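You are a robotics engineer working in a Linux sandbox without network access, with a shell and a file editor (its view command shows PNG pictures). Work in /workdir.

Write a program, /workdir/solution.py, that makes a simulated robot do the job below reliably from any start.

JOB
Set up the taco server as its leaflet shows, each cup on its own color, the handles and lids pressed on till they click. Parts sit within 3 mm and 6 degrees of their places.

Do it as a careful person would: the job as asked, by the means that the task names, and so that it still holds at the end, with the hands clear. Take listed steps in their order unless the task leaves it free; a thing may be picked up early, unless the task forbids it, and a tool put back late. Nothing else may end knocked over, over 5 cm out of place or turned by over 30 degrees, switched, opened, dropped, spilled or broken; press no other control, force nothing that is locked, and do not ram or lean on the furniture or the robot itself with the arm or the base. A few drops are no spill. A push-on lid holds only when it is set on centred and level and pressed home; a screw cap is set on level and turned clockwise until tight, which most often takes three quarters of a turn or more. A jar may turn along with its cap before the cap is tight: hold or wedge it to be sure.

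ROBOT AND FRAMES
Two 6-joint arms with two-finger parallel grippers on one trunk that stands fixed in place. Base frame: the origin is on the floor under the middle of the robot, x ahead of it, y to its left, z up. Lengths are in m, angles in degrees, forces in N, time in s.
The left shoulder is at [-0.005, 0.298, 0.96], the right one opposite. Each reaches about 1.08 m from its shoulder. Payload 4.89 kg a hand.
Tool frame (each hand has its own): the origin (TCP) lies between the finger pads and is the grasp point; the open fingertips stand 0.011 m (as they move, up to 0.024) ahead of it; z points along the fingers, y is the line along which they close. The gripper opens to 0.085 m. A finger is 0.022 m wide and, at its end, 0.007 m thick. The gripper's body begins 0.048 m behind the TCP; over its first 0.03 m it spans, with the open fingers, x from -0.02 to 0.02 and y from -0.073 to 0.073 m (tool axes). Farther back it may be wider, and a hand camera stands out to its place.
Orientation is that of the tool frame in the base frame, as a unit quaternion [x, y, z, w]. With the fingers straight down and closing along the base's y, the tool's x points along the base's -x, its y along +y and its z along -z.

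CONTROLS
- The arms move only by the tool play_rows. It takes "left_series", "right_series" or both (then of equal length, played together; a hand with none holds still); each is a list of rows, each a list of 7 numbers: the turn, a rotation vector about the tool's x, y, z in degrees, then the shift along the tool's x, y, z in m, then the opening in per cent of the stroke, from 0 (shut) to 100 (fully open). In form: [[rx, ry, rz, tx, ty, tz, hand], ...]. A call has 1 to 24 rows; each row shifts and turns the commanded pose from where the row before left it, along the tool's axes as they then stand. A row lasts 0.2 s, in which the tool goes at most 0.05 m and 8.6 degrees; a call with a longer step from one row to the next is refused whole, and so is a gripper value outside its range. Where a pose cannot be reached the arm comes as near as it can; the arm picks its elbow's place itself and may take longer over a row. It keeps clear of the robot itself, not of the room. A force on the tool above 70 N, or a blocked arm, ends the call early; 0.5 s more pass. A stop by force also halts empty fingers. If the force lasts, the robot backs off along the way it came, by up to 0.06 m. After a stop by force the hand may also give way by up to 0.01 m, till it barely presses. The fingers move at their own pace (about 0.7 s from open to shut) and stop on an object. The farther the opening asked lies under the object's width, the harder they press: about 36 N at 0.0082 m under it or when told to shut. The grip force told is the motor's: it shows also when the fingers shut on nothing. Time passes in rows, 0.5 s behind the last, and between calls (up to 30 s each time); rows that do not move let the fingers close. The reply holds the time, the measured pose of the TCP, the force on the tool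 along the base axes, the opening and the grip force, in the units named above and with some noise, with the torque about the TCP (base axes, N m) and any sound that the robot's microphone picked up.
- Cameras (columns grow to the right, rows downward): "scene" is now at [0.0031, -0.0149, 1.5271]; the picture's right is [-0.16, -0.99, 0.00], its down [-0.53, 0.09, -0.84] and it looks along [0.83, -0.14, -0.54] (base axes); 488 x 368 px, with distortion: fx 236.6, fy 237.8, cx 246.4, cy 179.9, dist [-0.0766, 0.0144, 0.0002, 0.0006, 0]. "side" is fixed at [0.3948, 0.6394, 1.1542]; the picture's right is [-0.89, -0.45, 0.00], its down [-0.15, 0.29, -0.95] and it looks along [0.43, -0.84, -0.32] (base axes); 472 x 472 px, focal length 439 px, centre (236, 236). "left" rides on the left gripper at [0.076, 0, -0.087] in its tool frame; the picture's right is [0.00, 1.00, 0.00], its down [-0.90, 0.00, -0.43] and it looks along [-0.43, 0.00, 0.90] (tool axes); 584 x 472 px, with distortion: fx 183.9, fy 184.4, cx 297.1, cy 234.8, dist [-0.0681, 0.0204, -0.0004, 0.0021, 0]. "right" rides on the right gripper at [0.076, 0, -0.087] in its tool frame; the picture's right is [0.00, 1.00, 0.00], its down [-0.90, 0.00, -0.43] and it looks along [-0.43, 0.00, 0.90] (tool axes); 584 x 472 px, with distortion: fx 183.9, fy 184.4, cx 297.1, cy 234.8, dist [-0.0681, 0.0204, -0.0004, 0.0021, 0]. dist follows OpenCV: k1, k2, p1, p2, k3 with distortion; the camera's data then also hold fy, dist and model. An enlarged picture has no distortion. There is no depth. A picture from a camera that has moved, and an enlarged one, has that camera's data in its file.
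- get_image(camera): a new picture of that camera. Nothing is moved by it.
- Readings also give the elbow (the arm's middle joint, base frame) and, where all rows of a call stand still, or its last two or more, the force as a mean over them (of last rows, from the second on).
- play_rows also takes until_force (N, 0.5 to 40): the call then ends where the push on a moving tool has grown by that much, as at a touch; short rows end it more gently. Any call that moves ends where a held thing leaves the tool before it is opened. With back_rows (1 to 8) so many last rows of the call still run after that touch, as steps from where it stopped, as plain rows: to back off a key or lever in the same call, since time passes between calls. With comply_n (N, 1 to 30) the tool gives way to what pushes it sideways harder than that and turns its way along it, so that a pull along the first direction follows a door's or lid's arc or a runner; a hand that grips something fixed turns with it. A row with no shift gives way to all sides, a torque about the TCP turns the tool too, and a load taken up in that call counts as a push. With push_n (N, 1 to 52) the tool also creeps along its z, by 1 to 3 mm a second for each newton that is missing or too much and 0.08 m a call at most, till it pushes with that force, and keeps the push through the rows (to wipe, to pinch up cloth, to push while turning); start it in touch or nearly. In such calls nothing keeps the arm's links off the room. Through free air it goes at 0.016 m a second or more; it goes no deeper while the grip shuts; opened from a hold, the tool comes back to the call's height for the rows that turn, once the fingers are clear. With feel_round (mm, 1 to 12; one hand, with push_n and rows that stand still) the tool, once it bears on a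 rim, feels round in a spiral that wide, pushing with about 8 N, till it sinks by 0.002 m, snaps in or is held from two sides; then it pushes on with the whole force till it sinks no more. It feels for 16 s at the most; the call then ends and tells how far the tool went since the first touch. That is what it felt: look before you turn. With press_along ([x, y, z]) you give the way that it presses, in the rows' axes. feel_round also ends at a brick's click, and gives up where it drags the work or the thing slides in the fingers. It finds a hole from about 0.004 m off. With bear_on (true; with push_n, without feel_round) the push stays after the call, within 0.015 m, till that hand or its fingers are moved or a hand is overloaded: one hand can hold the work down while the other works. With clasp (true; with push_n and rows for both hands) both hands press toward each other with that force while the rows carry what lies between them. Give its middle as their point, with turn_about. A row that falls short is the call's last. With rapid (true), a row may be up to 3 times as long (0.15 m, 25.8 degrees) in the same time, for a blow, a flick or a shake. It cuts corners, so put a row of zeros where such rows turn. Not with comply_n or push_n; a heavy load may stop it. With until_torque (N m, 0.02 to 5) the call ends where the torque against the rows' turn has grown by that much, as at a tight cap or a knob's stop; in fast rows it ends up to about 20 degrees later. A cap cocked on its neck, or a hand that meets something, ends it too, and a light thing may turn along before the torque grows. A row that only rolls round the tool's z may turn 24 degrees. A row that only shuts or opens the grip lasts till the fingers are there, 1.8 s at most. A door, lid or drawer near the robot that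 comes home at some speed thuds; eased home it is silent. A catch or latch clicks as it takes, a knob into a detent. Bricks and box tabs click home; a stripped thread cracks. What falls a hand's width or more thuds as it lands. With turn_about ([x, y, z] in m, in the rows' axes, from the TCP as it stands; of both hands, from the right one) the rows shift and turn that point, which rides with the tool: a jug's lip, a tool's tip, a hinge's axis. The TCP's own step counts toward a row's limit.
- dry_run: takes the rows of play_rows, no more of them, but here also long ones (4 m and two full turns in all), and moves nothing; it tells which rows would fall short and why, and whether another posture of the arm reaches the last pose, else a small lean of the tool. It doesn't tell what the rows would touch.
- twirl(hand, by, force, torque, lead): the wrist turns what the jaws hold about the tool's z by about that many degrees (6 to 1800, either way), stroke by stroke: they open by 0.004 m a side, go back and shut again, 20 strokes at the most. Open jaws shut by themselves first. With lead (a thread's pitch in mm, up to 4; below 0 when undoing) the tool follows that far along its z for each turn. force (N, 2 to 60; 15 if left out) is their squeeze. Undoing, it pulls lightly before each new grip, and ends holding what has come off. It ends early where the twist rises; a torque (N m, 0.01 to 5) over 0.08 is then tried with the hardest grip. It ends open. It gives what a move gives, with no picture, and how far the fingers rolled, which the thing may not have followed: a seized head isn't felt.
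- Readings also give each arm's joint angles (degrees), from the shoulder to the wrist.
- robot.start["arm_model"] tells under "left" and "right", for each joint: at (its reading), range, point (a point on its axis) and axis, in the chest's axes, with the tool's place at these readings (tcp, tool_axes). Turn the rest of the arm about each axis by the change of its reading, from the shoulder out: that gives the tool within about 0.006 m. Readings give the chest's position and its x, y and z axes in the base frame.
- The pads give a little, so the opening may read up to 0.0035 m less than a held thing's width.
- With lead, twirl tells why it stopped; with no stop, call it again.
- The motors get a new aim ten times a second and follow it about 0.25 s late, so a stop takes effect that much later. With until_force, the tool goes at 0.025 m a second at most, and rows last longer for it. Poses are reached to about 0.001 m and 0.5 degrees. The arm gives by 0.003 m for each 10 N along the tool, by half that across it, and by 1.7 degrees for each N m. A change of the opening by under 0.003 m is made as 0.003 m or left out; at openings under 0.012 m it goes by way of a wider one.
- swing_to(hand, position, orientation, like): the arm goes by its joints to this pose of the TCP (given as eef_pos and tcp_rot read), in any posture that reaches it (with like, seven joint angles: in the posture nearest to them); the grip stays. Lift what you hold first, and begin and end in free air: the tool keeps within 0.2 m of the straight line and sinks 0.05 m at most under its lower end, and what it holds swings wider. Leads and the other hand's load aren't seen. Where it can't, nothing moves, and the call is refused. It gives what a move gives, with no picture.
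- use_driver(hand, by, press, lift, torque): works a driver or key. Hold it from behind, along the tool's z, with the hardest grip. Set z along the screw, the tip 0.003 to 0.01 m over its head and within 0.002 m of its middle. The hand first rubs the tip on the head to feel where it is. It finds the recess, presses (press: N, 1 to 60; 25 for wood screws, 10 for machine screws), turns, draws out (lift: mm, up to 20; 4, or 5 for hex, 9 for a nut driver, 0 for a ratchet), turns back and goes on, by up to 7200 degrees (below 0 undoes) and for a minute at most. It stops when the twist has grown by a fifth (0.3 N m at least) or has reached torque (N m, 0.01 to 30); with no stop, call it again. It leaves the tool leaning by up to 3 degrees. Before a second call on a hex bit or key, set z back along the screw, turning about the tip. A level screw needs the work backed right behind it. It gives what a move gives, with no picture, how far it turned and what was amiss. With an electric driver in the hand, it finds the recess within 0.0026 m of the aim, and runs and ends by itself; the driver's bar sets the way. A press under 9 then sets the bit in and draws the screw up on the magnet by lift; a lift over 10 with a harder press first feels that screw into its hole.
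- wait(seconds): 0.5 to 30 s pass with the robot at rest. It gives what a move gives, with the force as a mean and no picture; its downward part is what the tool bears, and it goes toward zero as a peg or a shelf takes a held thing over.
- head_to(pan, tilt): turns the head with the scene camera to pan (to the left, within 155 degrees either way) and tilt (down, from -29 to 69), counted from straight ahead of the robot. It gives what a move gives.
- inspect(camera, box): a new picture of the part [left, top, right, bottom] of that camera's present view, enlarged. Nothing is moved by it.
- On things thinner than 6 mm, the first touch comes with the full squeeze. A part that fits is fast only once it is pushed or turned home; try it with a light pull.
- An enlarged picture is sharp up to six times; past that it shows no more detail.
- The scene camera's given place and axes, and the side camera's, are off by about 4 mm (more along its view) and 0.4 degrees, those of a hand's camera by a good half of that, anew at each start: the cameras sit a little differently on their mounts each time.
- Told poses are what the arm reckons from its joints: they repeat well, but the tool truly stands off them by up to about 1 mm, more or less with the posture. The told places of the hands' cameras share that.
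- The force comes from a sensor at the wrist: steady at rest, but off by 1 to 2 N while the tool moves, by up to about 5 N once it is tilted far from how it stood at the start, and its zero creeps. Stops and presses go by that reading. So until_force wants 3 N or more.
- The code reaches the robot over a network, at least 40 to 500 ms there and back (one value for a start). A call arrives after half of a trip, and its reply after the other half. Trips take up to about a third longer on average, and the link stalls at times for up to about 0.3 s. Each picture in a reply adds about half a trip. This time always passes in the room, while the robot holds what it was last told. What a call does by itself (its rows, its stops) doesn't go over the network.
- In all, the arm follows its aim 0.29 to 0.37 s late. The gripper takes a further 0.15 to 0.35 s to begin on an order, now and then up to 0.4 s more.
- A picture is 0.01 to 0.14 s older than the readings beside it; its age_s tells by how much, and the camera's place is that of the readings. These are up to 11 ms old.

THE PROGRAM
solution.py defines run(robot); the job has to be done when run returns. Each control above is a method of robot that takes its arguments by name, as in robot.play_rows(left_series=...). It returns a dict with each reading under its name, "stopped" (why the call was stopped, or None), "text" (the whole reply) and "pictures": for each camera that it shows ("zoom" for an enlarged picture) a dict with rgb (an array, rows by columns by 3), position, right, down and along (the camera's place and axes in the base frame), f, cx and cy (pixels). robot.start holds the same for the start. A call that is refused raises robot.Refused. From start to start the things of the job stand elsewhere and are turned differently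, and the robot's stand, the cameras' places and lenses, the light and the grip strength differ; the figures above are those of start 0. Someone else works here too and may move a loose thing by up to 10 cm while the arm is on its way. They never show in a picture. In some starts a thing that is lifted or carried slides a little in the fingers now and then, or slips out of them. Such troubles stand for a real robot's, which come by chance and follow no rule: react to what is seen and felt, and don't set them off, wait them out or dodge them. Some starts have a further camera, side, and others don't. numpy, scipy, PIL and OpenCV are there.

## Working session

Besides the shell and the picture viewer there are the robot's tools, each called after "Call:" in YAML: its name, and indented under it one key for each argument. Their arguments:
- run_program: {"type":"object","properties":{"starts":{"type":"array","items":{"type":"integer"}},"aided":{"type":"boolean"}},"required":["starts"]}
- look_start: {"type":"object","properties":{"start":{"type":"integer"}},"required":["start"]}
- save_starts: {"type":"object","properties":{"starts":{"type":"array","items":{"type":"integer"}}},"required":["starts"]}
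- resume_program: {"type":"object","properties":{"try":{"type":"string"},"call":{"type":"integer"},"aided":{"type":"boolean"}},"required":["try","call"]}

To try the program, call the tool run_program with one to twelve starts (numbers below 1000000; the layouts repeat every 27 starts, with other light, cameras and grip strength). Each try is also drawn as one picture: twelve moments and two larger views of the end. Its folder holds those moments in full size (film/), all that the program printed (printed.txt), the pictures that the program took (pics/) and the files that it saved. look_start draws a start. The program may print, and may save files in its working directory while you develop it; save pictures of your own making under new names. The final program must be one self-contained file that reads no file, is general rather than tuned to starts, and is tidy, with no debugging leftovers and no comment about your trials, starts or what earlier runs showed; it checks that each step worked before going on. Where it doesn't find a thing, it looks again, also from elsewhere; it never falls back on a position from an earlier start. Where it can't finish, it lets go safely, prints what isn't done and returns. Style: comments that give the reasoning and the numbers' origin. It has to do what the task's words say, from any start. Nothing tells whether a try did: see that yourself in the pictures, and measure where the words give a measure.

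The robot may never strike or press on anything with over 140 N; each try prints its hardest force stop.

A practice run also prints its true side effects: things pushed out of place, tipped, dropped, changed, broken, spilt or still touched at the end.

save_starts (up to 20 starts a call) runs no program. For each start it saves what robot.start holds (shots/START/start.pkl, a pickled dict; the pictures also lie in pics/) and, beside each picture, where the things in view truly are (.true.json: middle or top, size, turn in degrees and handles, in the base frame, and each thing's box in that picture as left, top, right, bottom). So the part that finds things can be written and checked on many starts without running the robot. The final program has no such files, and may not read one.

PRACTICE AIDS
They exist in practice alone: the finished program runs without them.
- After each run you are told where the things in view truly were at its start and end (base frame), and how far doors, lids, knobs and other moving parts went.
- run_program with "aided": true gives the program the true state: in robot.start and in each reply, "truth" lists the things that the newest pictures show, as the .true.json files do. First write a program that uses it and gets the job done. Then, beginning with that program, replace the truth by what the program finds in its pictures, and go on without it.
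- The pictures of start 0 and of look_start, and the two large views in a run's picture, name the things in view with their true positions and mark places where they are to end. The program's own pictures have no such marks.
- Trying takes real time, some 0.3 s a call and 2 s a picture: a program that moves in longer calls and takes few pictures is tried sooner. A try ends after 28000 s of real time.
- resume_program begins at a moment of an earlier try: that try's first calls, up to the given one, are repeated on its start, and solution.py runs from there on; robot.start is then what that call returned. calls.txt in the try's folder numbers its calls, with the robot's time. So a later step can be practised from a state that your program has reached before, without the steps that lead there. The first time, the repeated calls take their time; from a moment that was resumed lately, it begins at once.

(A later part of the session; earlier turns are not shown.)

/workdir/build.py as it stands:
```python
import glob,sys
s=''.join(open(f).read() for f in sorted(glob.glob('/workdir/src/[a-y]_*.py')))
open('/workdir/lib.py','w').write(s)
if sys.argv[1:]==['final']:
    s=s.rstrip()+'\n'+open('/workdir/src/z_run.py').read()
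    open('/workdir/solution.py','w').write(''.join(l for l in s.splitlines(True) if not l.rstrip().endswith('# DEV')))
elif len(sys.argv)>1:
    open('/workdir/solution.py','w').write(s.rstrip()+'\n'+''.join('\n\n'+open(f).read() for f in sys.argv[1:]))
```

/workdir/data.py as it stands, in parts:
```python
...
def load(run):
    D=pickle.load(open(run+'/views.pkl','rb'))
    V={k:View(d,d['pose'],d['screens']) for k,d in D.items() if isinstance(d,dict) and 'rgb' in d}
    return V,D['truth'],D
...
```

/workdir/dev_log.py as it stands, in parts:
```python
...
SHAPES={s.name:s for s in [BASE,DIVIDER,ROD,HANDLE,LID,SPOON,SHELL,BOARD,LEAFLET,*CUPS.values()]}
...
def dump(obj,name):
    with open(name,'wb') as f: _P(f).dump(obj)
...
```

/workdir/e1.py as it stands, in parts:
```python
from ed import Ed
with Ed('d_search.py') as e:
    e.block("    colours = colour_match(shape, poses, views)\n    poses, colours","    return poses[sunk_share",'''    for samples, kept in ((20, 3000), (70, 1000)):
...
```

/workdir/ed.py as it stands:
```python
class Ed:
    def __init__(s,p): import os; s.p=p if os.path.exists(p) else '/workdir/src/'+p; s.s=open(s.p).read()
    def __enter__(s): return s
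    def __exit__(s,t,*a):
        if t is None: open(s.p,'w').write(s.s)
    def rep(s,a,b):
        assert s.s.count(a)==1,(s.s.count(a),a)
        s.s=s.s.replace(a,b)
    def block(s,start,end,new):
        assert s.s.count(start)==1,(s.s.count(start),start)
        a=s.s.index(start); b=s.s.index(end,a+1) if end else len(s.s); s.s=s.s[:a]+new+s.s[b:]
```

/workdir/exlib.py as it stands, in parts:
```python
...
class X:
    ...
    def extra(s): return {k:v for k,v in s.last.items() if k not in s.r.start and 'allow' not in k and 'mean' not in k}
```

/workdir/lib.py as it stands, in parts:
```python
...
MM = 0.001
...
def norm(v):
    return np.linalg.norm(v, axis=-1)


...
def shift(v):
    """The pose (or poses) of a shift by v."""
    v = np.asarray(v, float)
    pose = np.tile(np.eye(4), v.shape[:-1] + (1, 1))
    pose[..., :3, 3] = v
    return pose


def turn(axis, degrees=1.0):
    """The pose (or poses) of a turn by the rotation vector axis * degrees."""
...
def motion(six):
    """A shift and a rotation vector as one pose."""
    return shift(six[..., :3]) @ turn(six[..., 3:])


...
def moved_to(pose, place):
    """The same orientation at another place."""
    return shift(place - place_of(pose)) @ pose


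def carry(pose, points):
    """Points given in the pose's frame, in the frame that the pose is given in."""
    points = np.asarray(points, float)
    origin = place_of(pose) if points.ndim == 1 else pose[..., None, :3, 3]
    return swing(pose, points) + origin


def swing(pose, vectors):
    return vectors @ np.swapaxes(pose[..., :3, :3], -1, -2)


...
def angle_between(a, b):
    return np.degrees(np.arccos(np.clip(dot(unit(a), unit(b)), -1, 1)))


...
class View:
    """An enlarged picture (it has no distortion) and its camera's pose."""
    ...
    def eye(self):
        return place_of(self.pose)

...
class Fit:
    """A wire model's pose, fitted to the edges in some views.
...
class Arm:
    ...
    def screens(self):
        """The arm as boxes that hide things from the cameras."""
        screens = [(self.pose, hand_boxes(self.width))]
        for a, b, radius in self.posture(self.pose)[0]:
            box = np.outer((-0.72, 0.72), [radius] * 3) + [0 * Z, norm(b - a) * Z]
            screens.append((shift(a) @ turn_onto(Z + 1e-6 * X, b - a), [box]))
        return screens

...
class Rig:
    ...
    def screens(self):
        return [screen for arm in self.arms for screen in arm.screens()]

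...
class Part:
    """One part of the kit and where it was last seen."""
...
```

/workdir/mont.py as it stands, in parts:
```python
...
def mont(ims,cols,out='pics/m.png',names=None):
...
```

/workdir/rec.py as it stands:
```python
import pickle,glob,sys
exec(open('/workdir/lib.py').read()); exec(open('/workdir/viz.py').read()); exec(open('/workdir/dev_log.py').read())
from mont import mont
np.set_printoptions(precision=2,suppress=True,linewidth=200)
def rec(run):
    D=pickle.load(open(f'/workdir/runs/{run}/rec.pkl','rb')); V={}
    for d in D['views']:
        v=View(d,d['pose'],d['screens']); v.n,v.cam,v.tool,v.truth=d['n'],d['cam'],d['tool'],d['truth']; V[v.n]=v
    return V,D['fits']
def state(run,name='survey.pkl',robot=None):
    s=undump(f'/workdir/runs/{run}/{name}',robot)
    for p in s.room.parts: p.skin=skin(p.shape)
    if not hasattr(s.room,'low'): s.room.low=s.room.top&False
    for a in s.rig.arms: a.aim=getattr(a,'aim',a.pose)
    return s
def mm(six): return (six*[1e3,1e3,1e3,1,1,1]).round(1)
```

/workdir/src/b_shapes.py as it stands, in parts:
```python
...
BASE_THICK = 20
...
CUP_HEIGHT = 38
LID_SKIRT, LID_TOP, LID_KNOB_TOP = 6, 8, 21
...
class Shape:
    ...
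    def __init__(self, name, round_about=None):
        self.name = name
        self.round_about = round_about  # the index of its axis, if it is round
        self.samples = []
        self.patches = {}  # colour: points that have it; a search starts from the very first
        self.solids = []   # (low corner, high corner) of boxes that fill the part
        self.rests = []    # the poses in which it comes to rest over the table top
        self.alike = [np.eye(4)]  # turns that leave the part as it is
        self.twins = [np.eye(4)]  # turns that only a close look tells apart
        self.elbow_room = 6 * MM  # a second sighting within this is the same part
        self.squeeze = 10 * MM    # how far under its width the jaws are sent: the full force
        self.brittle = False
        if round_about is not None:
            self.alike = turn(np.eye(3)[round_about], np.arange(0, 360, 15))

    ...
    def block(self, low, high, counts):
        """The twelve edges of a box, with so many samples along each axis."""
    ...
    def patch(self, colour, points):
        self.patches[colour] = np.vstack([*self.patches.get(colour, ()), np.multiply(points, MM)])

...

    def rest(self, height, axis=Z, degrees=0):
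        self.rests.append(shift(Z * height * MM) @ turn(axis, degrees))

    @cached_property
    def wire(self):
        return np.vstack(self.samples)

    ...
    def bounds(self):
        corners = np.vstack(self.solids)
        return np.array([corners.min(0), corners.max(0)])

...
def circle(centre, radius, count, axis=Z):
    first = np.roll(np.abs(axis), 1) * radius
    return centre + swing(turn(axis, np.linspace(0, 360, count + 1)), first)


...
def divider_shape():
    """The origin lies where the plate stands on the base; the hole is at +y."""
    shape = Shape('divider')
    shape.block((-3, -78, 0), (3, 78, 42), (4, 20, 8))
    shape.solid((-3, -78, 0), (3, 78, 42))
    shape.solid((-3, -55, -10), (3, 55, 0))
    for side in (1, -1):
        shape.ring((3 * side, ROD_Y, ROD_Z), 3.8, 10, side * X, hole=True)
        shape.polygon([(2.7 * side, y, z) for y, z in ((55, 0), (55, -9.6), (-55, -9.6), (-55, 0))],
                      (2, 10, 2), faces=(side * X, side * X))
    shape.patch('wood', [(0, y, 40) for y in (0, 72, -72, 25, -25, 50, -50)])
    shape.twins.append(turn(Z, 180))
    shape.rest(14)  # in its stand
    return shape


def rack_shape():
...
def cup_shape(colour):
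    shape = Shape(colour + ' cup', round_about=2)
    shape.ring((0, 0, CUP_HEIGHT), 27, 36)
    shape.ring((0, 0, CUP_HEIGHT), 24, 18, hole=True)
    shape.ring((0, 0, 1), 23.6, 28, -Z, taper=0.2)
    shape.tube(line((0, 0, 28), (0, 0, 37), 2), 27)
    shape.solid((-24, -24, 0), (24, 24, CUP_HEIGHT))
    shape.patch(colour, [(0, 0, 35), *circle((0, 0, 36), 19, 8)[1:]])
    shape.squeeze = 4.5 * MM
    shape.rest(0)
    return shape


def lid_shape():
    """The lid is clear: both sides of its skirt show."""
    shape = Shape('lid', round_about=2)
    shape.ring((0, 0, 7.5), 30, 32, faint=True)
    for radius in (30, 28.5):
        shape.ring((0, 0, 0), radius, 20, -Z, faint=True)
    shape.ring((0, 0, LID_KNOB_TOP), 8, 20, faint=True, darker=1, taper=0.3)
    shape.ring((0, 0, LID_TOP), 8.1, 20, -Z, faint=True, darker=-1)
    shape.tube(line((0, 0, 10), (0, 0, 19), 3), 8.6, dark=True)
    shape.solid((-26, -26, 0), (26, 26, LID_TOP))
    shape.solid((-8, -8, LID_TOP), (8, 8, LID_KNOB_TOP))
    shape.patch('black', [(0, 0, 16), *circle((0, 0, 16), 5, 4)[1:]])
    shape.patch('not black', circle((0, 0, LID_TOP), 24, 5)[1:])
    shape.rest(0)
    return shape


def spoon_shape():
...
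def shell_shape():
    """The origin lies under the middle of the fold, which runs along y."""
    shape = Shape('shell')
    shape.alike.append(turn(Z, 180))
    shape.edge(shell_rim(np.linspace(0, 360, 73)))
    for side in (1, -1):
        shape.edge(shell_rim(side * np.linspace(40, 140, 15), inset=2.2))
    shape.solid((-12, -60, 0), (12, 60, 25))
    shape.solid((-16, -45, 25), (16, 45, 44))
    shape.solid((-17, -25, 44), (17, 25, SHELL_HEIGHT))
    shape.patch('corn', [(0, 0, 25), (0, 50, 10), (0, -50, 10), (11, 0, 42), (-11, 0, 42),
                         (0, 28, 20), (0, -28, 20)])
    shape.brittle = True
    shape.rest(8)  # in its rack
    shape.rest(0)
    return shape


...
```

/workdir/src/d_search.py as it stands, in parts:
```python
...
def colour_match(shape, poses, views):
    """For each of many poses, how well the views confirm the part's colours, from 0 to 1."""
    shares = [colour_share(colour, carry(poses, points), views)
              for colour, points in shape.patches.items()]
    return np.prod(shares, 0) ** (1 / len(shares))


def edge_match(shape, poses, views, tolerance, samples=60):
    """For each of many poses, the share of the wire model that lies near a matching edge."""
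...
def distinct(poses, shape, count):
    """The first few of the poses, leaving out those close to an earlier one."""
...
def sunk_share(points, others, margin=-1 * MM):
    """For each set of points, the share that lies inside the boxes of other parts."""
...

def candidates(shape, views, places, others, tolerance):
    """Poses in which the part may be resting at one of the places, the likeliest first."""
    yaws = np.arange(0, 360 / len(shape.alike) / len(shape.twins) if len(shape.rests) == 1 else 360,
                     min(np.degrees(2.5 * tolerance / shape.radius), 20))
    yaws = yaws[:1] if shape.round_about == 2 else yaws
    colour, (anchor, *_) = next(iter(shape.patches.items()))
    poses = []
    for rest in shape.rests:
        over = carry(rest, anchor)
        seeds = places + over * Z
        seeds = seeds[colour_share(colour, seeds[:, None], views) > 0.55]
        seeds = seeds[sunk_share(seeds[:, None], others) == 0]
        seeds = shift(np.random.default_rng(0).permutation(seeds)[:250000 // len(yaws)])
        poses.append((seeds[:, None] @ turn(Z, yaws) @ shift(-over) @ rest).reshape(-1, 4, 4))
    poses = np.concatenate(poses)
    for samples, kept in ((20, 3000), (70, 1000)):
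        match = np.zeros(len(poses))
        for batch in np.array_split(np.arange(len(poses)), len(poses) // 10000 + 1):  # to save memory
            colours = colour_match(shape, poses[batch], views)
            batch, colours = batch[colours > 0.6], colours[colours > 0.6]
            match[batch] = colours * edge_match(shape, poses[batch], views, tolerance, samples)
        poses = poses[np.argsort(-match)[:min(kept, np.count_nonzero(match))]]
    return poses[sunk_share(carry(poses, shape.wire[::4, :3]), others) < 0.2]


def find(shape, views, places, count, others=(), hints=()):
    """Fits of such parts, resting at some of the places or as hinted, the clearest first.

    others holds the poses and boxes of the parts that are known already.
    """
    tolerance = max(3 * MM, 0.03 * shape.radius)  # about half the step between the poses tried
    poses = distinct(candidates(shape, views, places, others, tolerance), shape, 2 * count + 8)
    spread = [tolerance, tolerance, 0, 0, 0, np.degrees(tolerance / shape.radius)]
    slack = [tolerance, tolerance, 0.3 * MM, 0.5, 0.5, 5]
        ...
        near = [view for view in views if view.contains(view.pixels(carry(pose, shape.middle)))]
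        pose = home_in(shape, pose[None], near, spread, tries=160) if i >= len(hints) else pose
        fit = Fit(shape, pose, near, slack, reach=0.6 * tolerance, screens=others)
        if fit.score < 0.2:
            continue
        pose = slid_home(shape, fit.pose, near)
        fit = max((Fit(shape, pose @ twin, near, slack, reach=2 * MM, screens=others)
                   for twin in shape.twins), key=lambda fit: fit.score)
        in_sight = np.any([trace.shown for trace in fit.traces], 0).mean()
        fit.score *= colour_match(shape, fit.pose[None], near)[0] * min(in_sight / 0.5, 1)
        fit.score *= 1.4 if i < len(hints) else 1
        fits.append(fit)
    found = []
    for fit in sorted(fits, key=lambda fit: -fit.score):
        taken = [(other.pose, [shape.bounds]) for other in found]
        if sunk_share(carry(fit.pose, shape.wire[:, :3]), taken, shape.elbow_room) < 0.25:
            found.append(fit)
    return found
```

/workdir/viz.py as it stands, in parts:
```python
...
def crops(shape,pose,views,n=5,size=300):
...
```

View /workdir/pics/m.png

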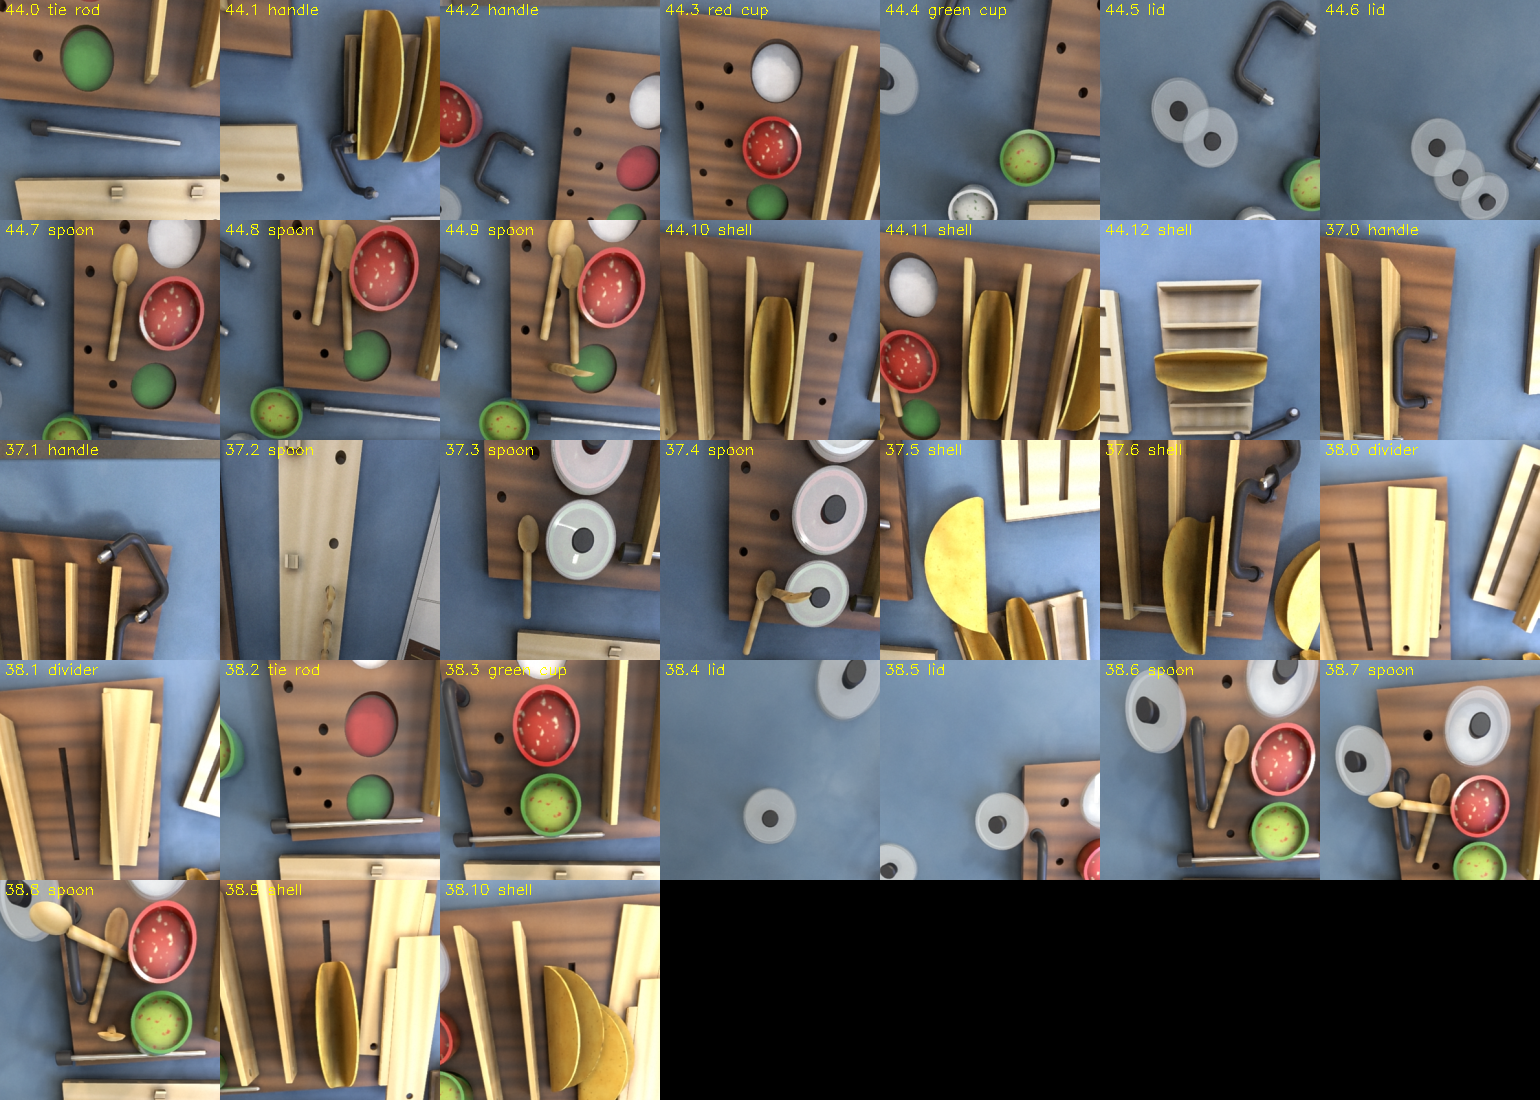

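```bash
cd /workdir && python3 - <<'E'
from ed import Ed
with Ed('b_shapes.py') as e:
    e.rep("""        self.rests = []    # the poses in which it comes to rest over the table top
""","""        self.rests = []    # the poses in which it is laid out over the table top; bare table last
        self.tumbles = []  # further poses in which it may come to rest after a fall
""")
    e.rep("""    def rest(self, height, axis=Z, degrees=0):
        self.rests.append(shift(Z * height * MM) @ turn(axis, degrees))
""","""    def rest(self, height, axis=Z, degrees=0, fallen=False):
        (self.tumbles if fallen else self.rests).append(shift(Z * height * MM) @ turn(axis, degrees))
""")
    e.rep("""    shape.rest(14)  # in its stand
""","""    shape.rest(14)  # in its stand
    for degrees in (90, -90):
        shape.rest(3, Y, degrees, fallen=True)
""")
    e.rep("""[(0, y, 40) for y in (0, 72, -72, 25, -25, 50, -50)])
""","""[(0, y, 40) for y in (0, 72, -72, 25, -25, 50, -50)])
    shape.patch('wood', [(0, y, 6) for y in (0, 70, -70)])
""")
    e.rep("""    shape.squeeze = 4.5 * MM
    shape.rest(0)
""","""    shape.squeeze = 4.5 * MM
    shape.rest(0)
    shape.rest(23.4, Y, 83, fallen=True)
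    shape.rest(CUP_HEIGHT, Y, 180, fallen=True)
""")
    e.rep("""    shape.patch('not black', circle((0, 0, LID_TOP), 24, 5)[1:])
    shape.rest(0)
""","""    shape.patch('not black', circle((0, 0, LID_TOP), 24, 5)[1:])
    shape.rest(0)
    shape.rest(LID_KNOB_TOP, Y, 180, fallen=True)
    shape.rest(22.2, Y, 149.5, fallen=True)  # on its knob and its rim
""")
    e.rep("""    shape.rest(8)  # in its rack
    shape.rest(0)
""","""    shape.rest(8)  # in its rack
    shape.rest(0)
    shape.rest(7.5, Y, 79.5, fallen=True)
""")
with Ed('d_search.py') as e:
    e.rep("""def candidates(shape, views, places, others, tolerance):""","""def ranked(shape, poses, views, tolerance, samples, kept):
    \"\"\"So many of the poses as match best in colours and edges, the best first.\"\"\"
    match = np.zeros(len(poses))
    for batch in np.array_split(np.arange(len(poses)), len(poses) // 10000 + 1):  # to save memory
        colours = colour_match(shape, poses[batch], views)
        batch, colours = batch[colours > 0.6], colours[colours > 0.6]
        match[batch] = colours * edge_match(shape, poses[batch], views, tolerance, samples)
    return poses[np.argsort(-match)[:min(kept, np.count_nonzero(match))]]


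def candidates(shape, views, places, others, tolerance):""")
    e.block("""        match = np.zeros(len(poses))
        for batch""","    return poses[sunk_share","""        poses = ranked(shape, poses, views, tolerance, samples, kept)
""")
    e.s=e.s.rstrip()+'''


def landings(shape, last, floor, scatter, chance, count=200000):
    """Poses at random in which a part may have landed that fell from the last pose.

    Most often it tips over one of its own axes, and lies on the table or on the base.
    """
    def any_of(choices):
        return np.array(choices)[chance.integers(len(choices), size=count)]

    tipped = last @ turn(any_of([X, Y, Y]), chance.normal(0, 60, count))
    resting = turn(Z, chance.uniform(0, 360, count)) @ any_of(shape.rests + shape.tumbles)
    poses = np.where(any_of([0, 1])[:, None, None], tipped, resting)
    poses = turn(chance.normal(size=(count, 3)), any_of([3, 10, 40])) @ poses
    lowest = (poses[:, 2, :3] @ (shape.wire[::3, :3] - shape.middle).T).min(1)
    middles = carry(last, shape.middle) + chance.normal(0, scatter, (count, 3))
    middles[:, 2] = floor - lowest + any_of([0] * 8 + [BASE_THICK] * 8 + [*range(0, 60, 5)]) * MM
    return moved_to(poses, middles - swing(poses, shape.middle))


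def find_anyhow(shape, views, last, floor, scatter, others):
    """The best fit of a part that has fallen, and may lie or lean in any way.

    A crowd of poses breeds its best matches; each kind of pose gets one place in it.
    """
    chance = np.random.default_rng(0)
    poses = np.concatenate([[last], landings(shape, last, floor, scatter, chance)])
    marks = shape.middle + shape.bounds[1] * (np.eye(3) if shape.round_about is None
                                              else np.outer((1, -1), np.eye(3)[shape.round_about]))
    spread = np.r_[[0.7] * 3, np.degrees(1 / norm(np.cross(np.eye(3), shape.bounds[1] - shape.middle)))]
    for step, kept in zip(np.geomspace(6 * MM, 1 * MM, 8), np.geomspace(600, 40, 8).astype(int)):
        poses = ranked(shape, poses, views, step, 40, 8 * kept)
        poses = poses[sunk_share(carry(poses, shape.wire[::4, :3]), others) < 0.15]
        kinds = np.rint(carry(poses, marks) / (2 * step)).reshape(len(poses), marks.size)
        best = poses[np.sort(np.unique(kinds, axis=0, return_index=True)[1])[:kept]]
        changes = motion(chance.normal(size=(30, len(best), 6)) * spread * step)
        poses = np.concatenate([best, *(best @ shift(shape.middle) @ changes @ shift(-shape.middle))])
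    fits = [Fit(shape, pose @ twin, views, [3 * MM] * 3 + [6] * 3, reach=2 * MM, screens=others)
            for pose in [*best[:3], *distinct(best, shape, 8)] for twin in shape.twins]
    for fit in fits:
        fit.score *= credit(fit)
    return max(fits, key=lambda fit: fit.score, default=None)


'''
    e.rep("""        in_sight = np.any([trace.shown for trace in fit.traces], 0).mean()
        fit.score *= colour_match(shape, fit.pose[None], near)[0] * min(in_sight / 0.5, 1)
        fit.score *= 1.4 if i < len(hints) else 1
""","""        fit.score *= credit(fit) * (1.4 if i < len(hints) else 1)
""")
    e.rep("""def find(shape, views""",'''def credit(fit):
    """How far a fit is to be believed: it has the part's colours, and is not mostly hidden."""
    in_sight = np.any([trace.shown for trace in fit.traces], 0).mean()
    views = [trace.view for trace in fit.traces]
    return colour_match(fit.shape, fit.pose[None], views)[0] * min(in_sight / 0.5, 1)


def find(shape, views''')
E
cat > t41.py <<'E'
from rec import *
import time
NAMES={'divider':'rack divider','tie rod':'tie rod','handle':'carrying handle','white cup':'sour cream cup','red cup':'salsa cup','green cup':'guacamole cup','lid':'lid','spoon':'dip spoon','shell':'taco shell'}
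ims=[];names=[]
for run in sys.argv[2:]:
    D=pickle.load(open(f'runs/{run}/rec.pkl','rb')); V={d['n']:d for d in D['views']}; extra=[]; out=[]
    for i,d in enumerate(pickle.load(open(f'runs/{run}/drops.pkl','rb'))):
        job=state(run,'job%d.pkl'%d['n']); room=job.room; room.parts+=extra; sh=SHAPES[d['shape']]
        views=[View(V[n],V[n]['pose'],V[n]['screens']) for n in d['views']]
        others=room.screens()
        for v in views: v.block(others)
        t=time.time(); fit=find_anyhow(sh,views,d['pose'],room.height,.03,others); t=time.time()-t
        T=[u for n in d['views'] for u in V[n]['truth'] or () if u['name']==NAMES[sh.name]]
        m=carry(fit.pose,sh.middle); u=min(T,key=lambda u:norm(m-u['centre']),default=None)
        print(run[9:],i,sh.name,'%.2f'%fit.score,'%.0fs'%t,'moved %.0f'%(1e3*norm((m-carry(d['pose'],sh.middle))[:2])),'tilt %.0f'%angle_between(fit.pose[:3,2],Z),u and ((m-u['centre'])*1e3).round(0),u and u['tilt'],flush=True)
        extra.append(Part(sh,fit.pose)); out.append(fit.pose)
        ims+=crops(sh,fit.pose,views[:1],1,220); names.append(f"{run[9:]}.{i} {d['shape']}")
    pickle.dump(out,open(f'runs/{run}/found.pkl','wb'))
mont(ims,7,out=sys.argv[1],names=names)
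E
python3 build.py; (timeout 560 python3 t41.py pics/a.png 025_start112 025_start39 > o1.txt 2>&1 & timeout 560 python3 t41.py pics/b.png 025_start44 025_start37 025_start38 > o2.txt 2>&1; wait); cat o1.txt o2.txt
```

```text
112 0 divider 0.70 17s moved 72 tilt 0 [-0.  0. -0.] 0
112 1 divider 0.69 19s moved 17 tilt 90 [-0.  1. -0.] 90
112 2 divider 0.75 19s moved 0 tilt 0 [-0.  0. -0.] 0
112 3 divider 0.69 19s moved 19 tilt 69 [-0.  0. -0.] 69
112 4 tie rod 0.42 7s moved 7 tilt 156 [ 1.  1. -1.] 90
112 5 handle 0.35 8s moved 40 tilt 97 [-1.  0. -2.] 97
112 6 handle 0.22 8s moved 33 tilt 81 [  29. -275.    3.] 97
112 7 white cup 0.28 12s moved 4 tilt 19 [ -1.  -3. -14.] 0
112 8 red cup 0.72 9s moved 23 tilt 0 [-0.  1. -0.] 0
112 9 green cup 0.47 9s moved 30 tilt 85 [0. 1. 0.] 84
112 10 lid 0.74 8s moved 25 tilt 0 None None
112 11 lid 0.66 7s moved 34 tilt 51 None None
112 12 spoon 0.42 10s moved 115 tilt 85 [112.  22. -18.] 0
112 13 spoon 0.44 10s moved 108 tilt 91 [ 95.  51. -33.] 0
112 14 spoon 0.52 12s moved 74 tilt 90 [ 29.  67. -32.] 1
112 15 shell 0.72 15s moved 12 tilt 4 [ 1. -0. -0.] 3
112 16 shell 0.71 15s moved 3 tilt 0 [-0.  1. -0.] 0
39 0 divider 0.64 19s moved 6 tilt 15 [ 1.  1. -0.] 16
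39 1 divider 0.73 19s moved 31 tilt 90 [ 1.  0. -0.] 90
39 2 tie rod 0.42 4s moved 8 tilt 31 [ 1.  1. -1.] 92
39 3 handle 0.39 8s moved 37 tilt 119 [-253.   90.  -16.] 0
39 4 handle 0.30 9s moved 32 tilt 121 [ 1. -0.  0.] 121
39 5 lid 0.66 6s moved 33 tilt 44 None None
39 6 lid 0.71 6s moved 0 tilt 1 None None
39 7 lid 0.67 7s moved 38 tilt 38 None None
39 8 spoon 0.60 11s moved 0 tilt 174 [  3.  -0. -27.] 4
39 9 spoon 0.74 9s moved 3 tilt 74 [1. 0. 0.] 74
39 10 spoon 0.69 10s moved 1 tilt 1 [ 1.  1. -0.] 0
39 11 shell 0.64 13s moved 34 tilt 80 [4. 1. 1.] 80
39 12 shell 0.58 8s moved 22 tilt 45 [ 1.  1. -0.] 43
39 13 shell 0.59 12s moved 15 tilt 53 [ 1.  1. -0.] 52
44 0 tie rod 0.44 6s moved 11 tilt 166 [-0. -0. -1.] 92
44 1 handle 0.42 9s moved 19 tilt 148 [-1.  1. -1.] 150
44 2 handle 0.44 7s moved 62 tilt 94 [-214. -442.  -16.] 150
44 3 red cup 0.31 9s moved 6 tilt 21 [-6. -1. -8.] 0
44 4 green cup 0.72 6s moved 37 tilt 0 [-0.  0. -0.] 0
44 5 lid 0.69 6s moved 7 tilt 10 None None
44 6 lid 0.71 7s moved 6 tilt 10 None None
44 7 spoon 0.86 9s moved 54 tilt 90 [ 0. -0.  0.] 90
44 8 spoon 0.79 9s moved 84 tilt 91 [ 0. -0. -0.] 90
44 9 spoon 0.74 10s moved 12 tilt 17 [-0.  1. -0.] 17
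44 10 shell 0.71 15s moved 1 tilt 1 [-1. -0. -0.] 0
44 11 shell 0.67 14s moved 6 tilt 0 [-1. -0.  0.] 0
44 12 shell 0.70 11s moved 1 tilt 1 [-0. -1. -1.] 0
37 0 handle 0.45 9s moved 16 tilt 47 [ 0. -0.  0.] 47
37 1 handle 0.50 8s moved 30 tilt 118 [-71.   4.  -2.] 48
37 2 spoon 0.65 9s moved 1 tilt 0 [ 0.  0. -1.] 0
37 3 spoon 0.89 6s moved 27 tilt 90 [1. 0. 0.] 90
37 4 spoon 0.85 8s moved 30 tilt 90 [ 1. -0.  0.] 90
37 5 shell 0.37 10s moved 89 tilt 27 [-0. -1. -0.] 26
37 6 shell 0.61 14s moved 17 tilt 24 [ 1. -0.  0.] 24
38 0 divider 0.74 18s moved 16 tilt 90 [-0.  1. -0.] 90
38 1 divider 0.71 21s moved 1 tilt 1 [-0. -0. -1.] 0
38 2 tie rod 0.48 6s moved 23 tilt 6 [-0. -0. -0.] 90
38 3 green cup 0.74 11s moved 1 tilt 19 [-1. -0.  0.] 20
38 4 lid 0.80 7s moved 10 tilt 1 None None
38 5 lid 0.75 6s moved 17 tilt 21 None None
38 6 spoon 0.88 9s moved 29 tilt 90 [0. 1. 0.] 90
38 7 spoon 0.79 10s moved 15 tilt 48 [-1.  0. -1.] 47
38 8 spoon 0.94 10s moved 51 tilt 90 [-1. -0.  0.] 90
38 9 shell 0.68 14s moved 6 tilt 0 [-0. -0. -0.] 0
38 10 shell 0.71 15s moved 18 tilt 42 [-1. -0.  0.] 41
```

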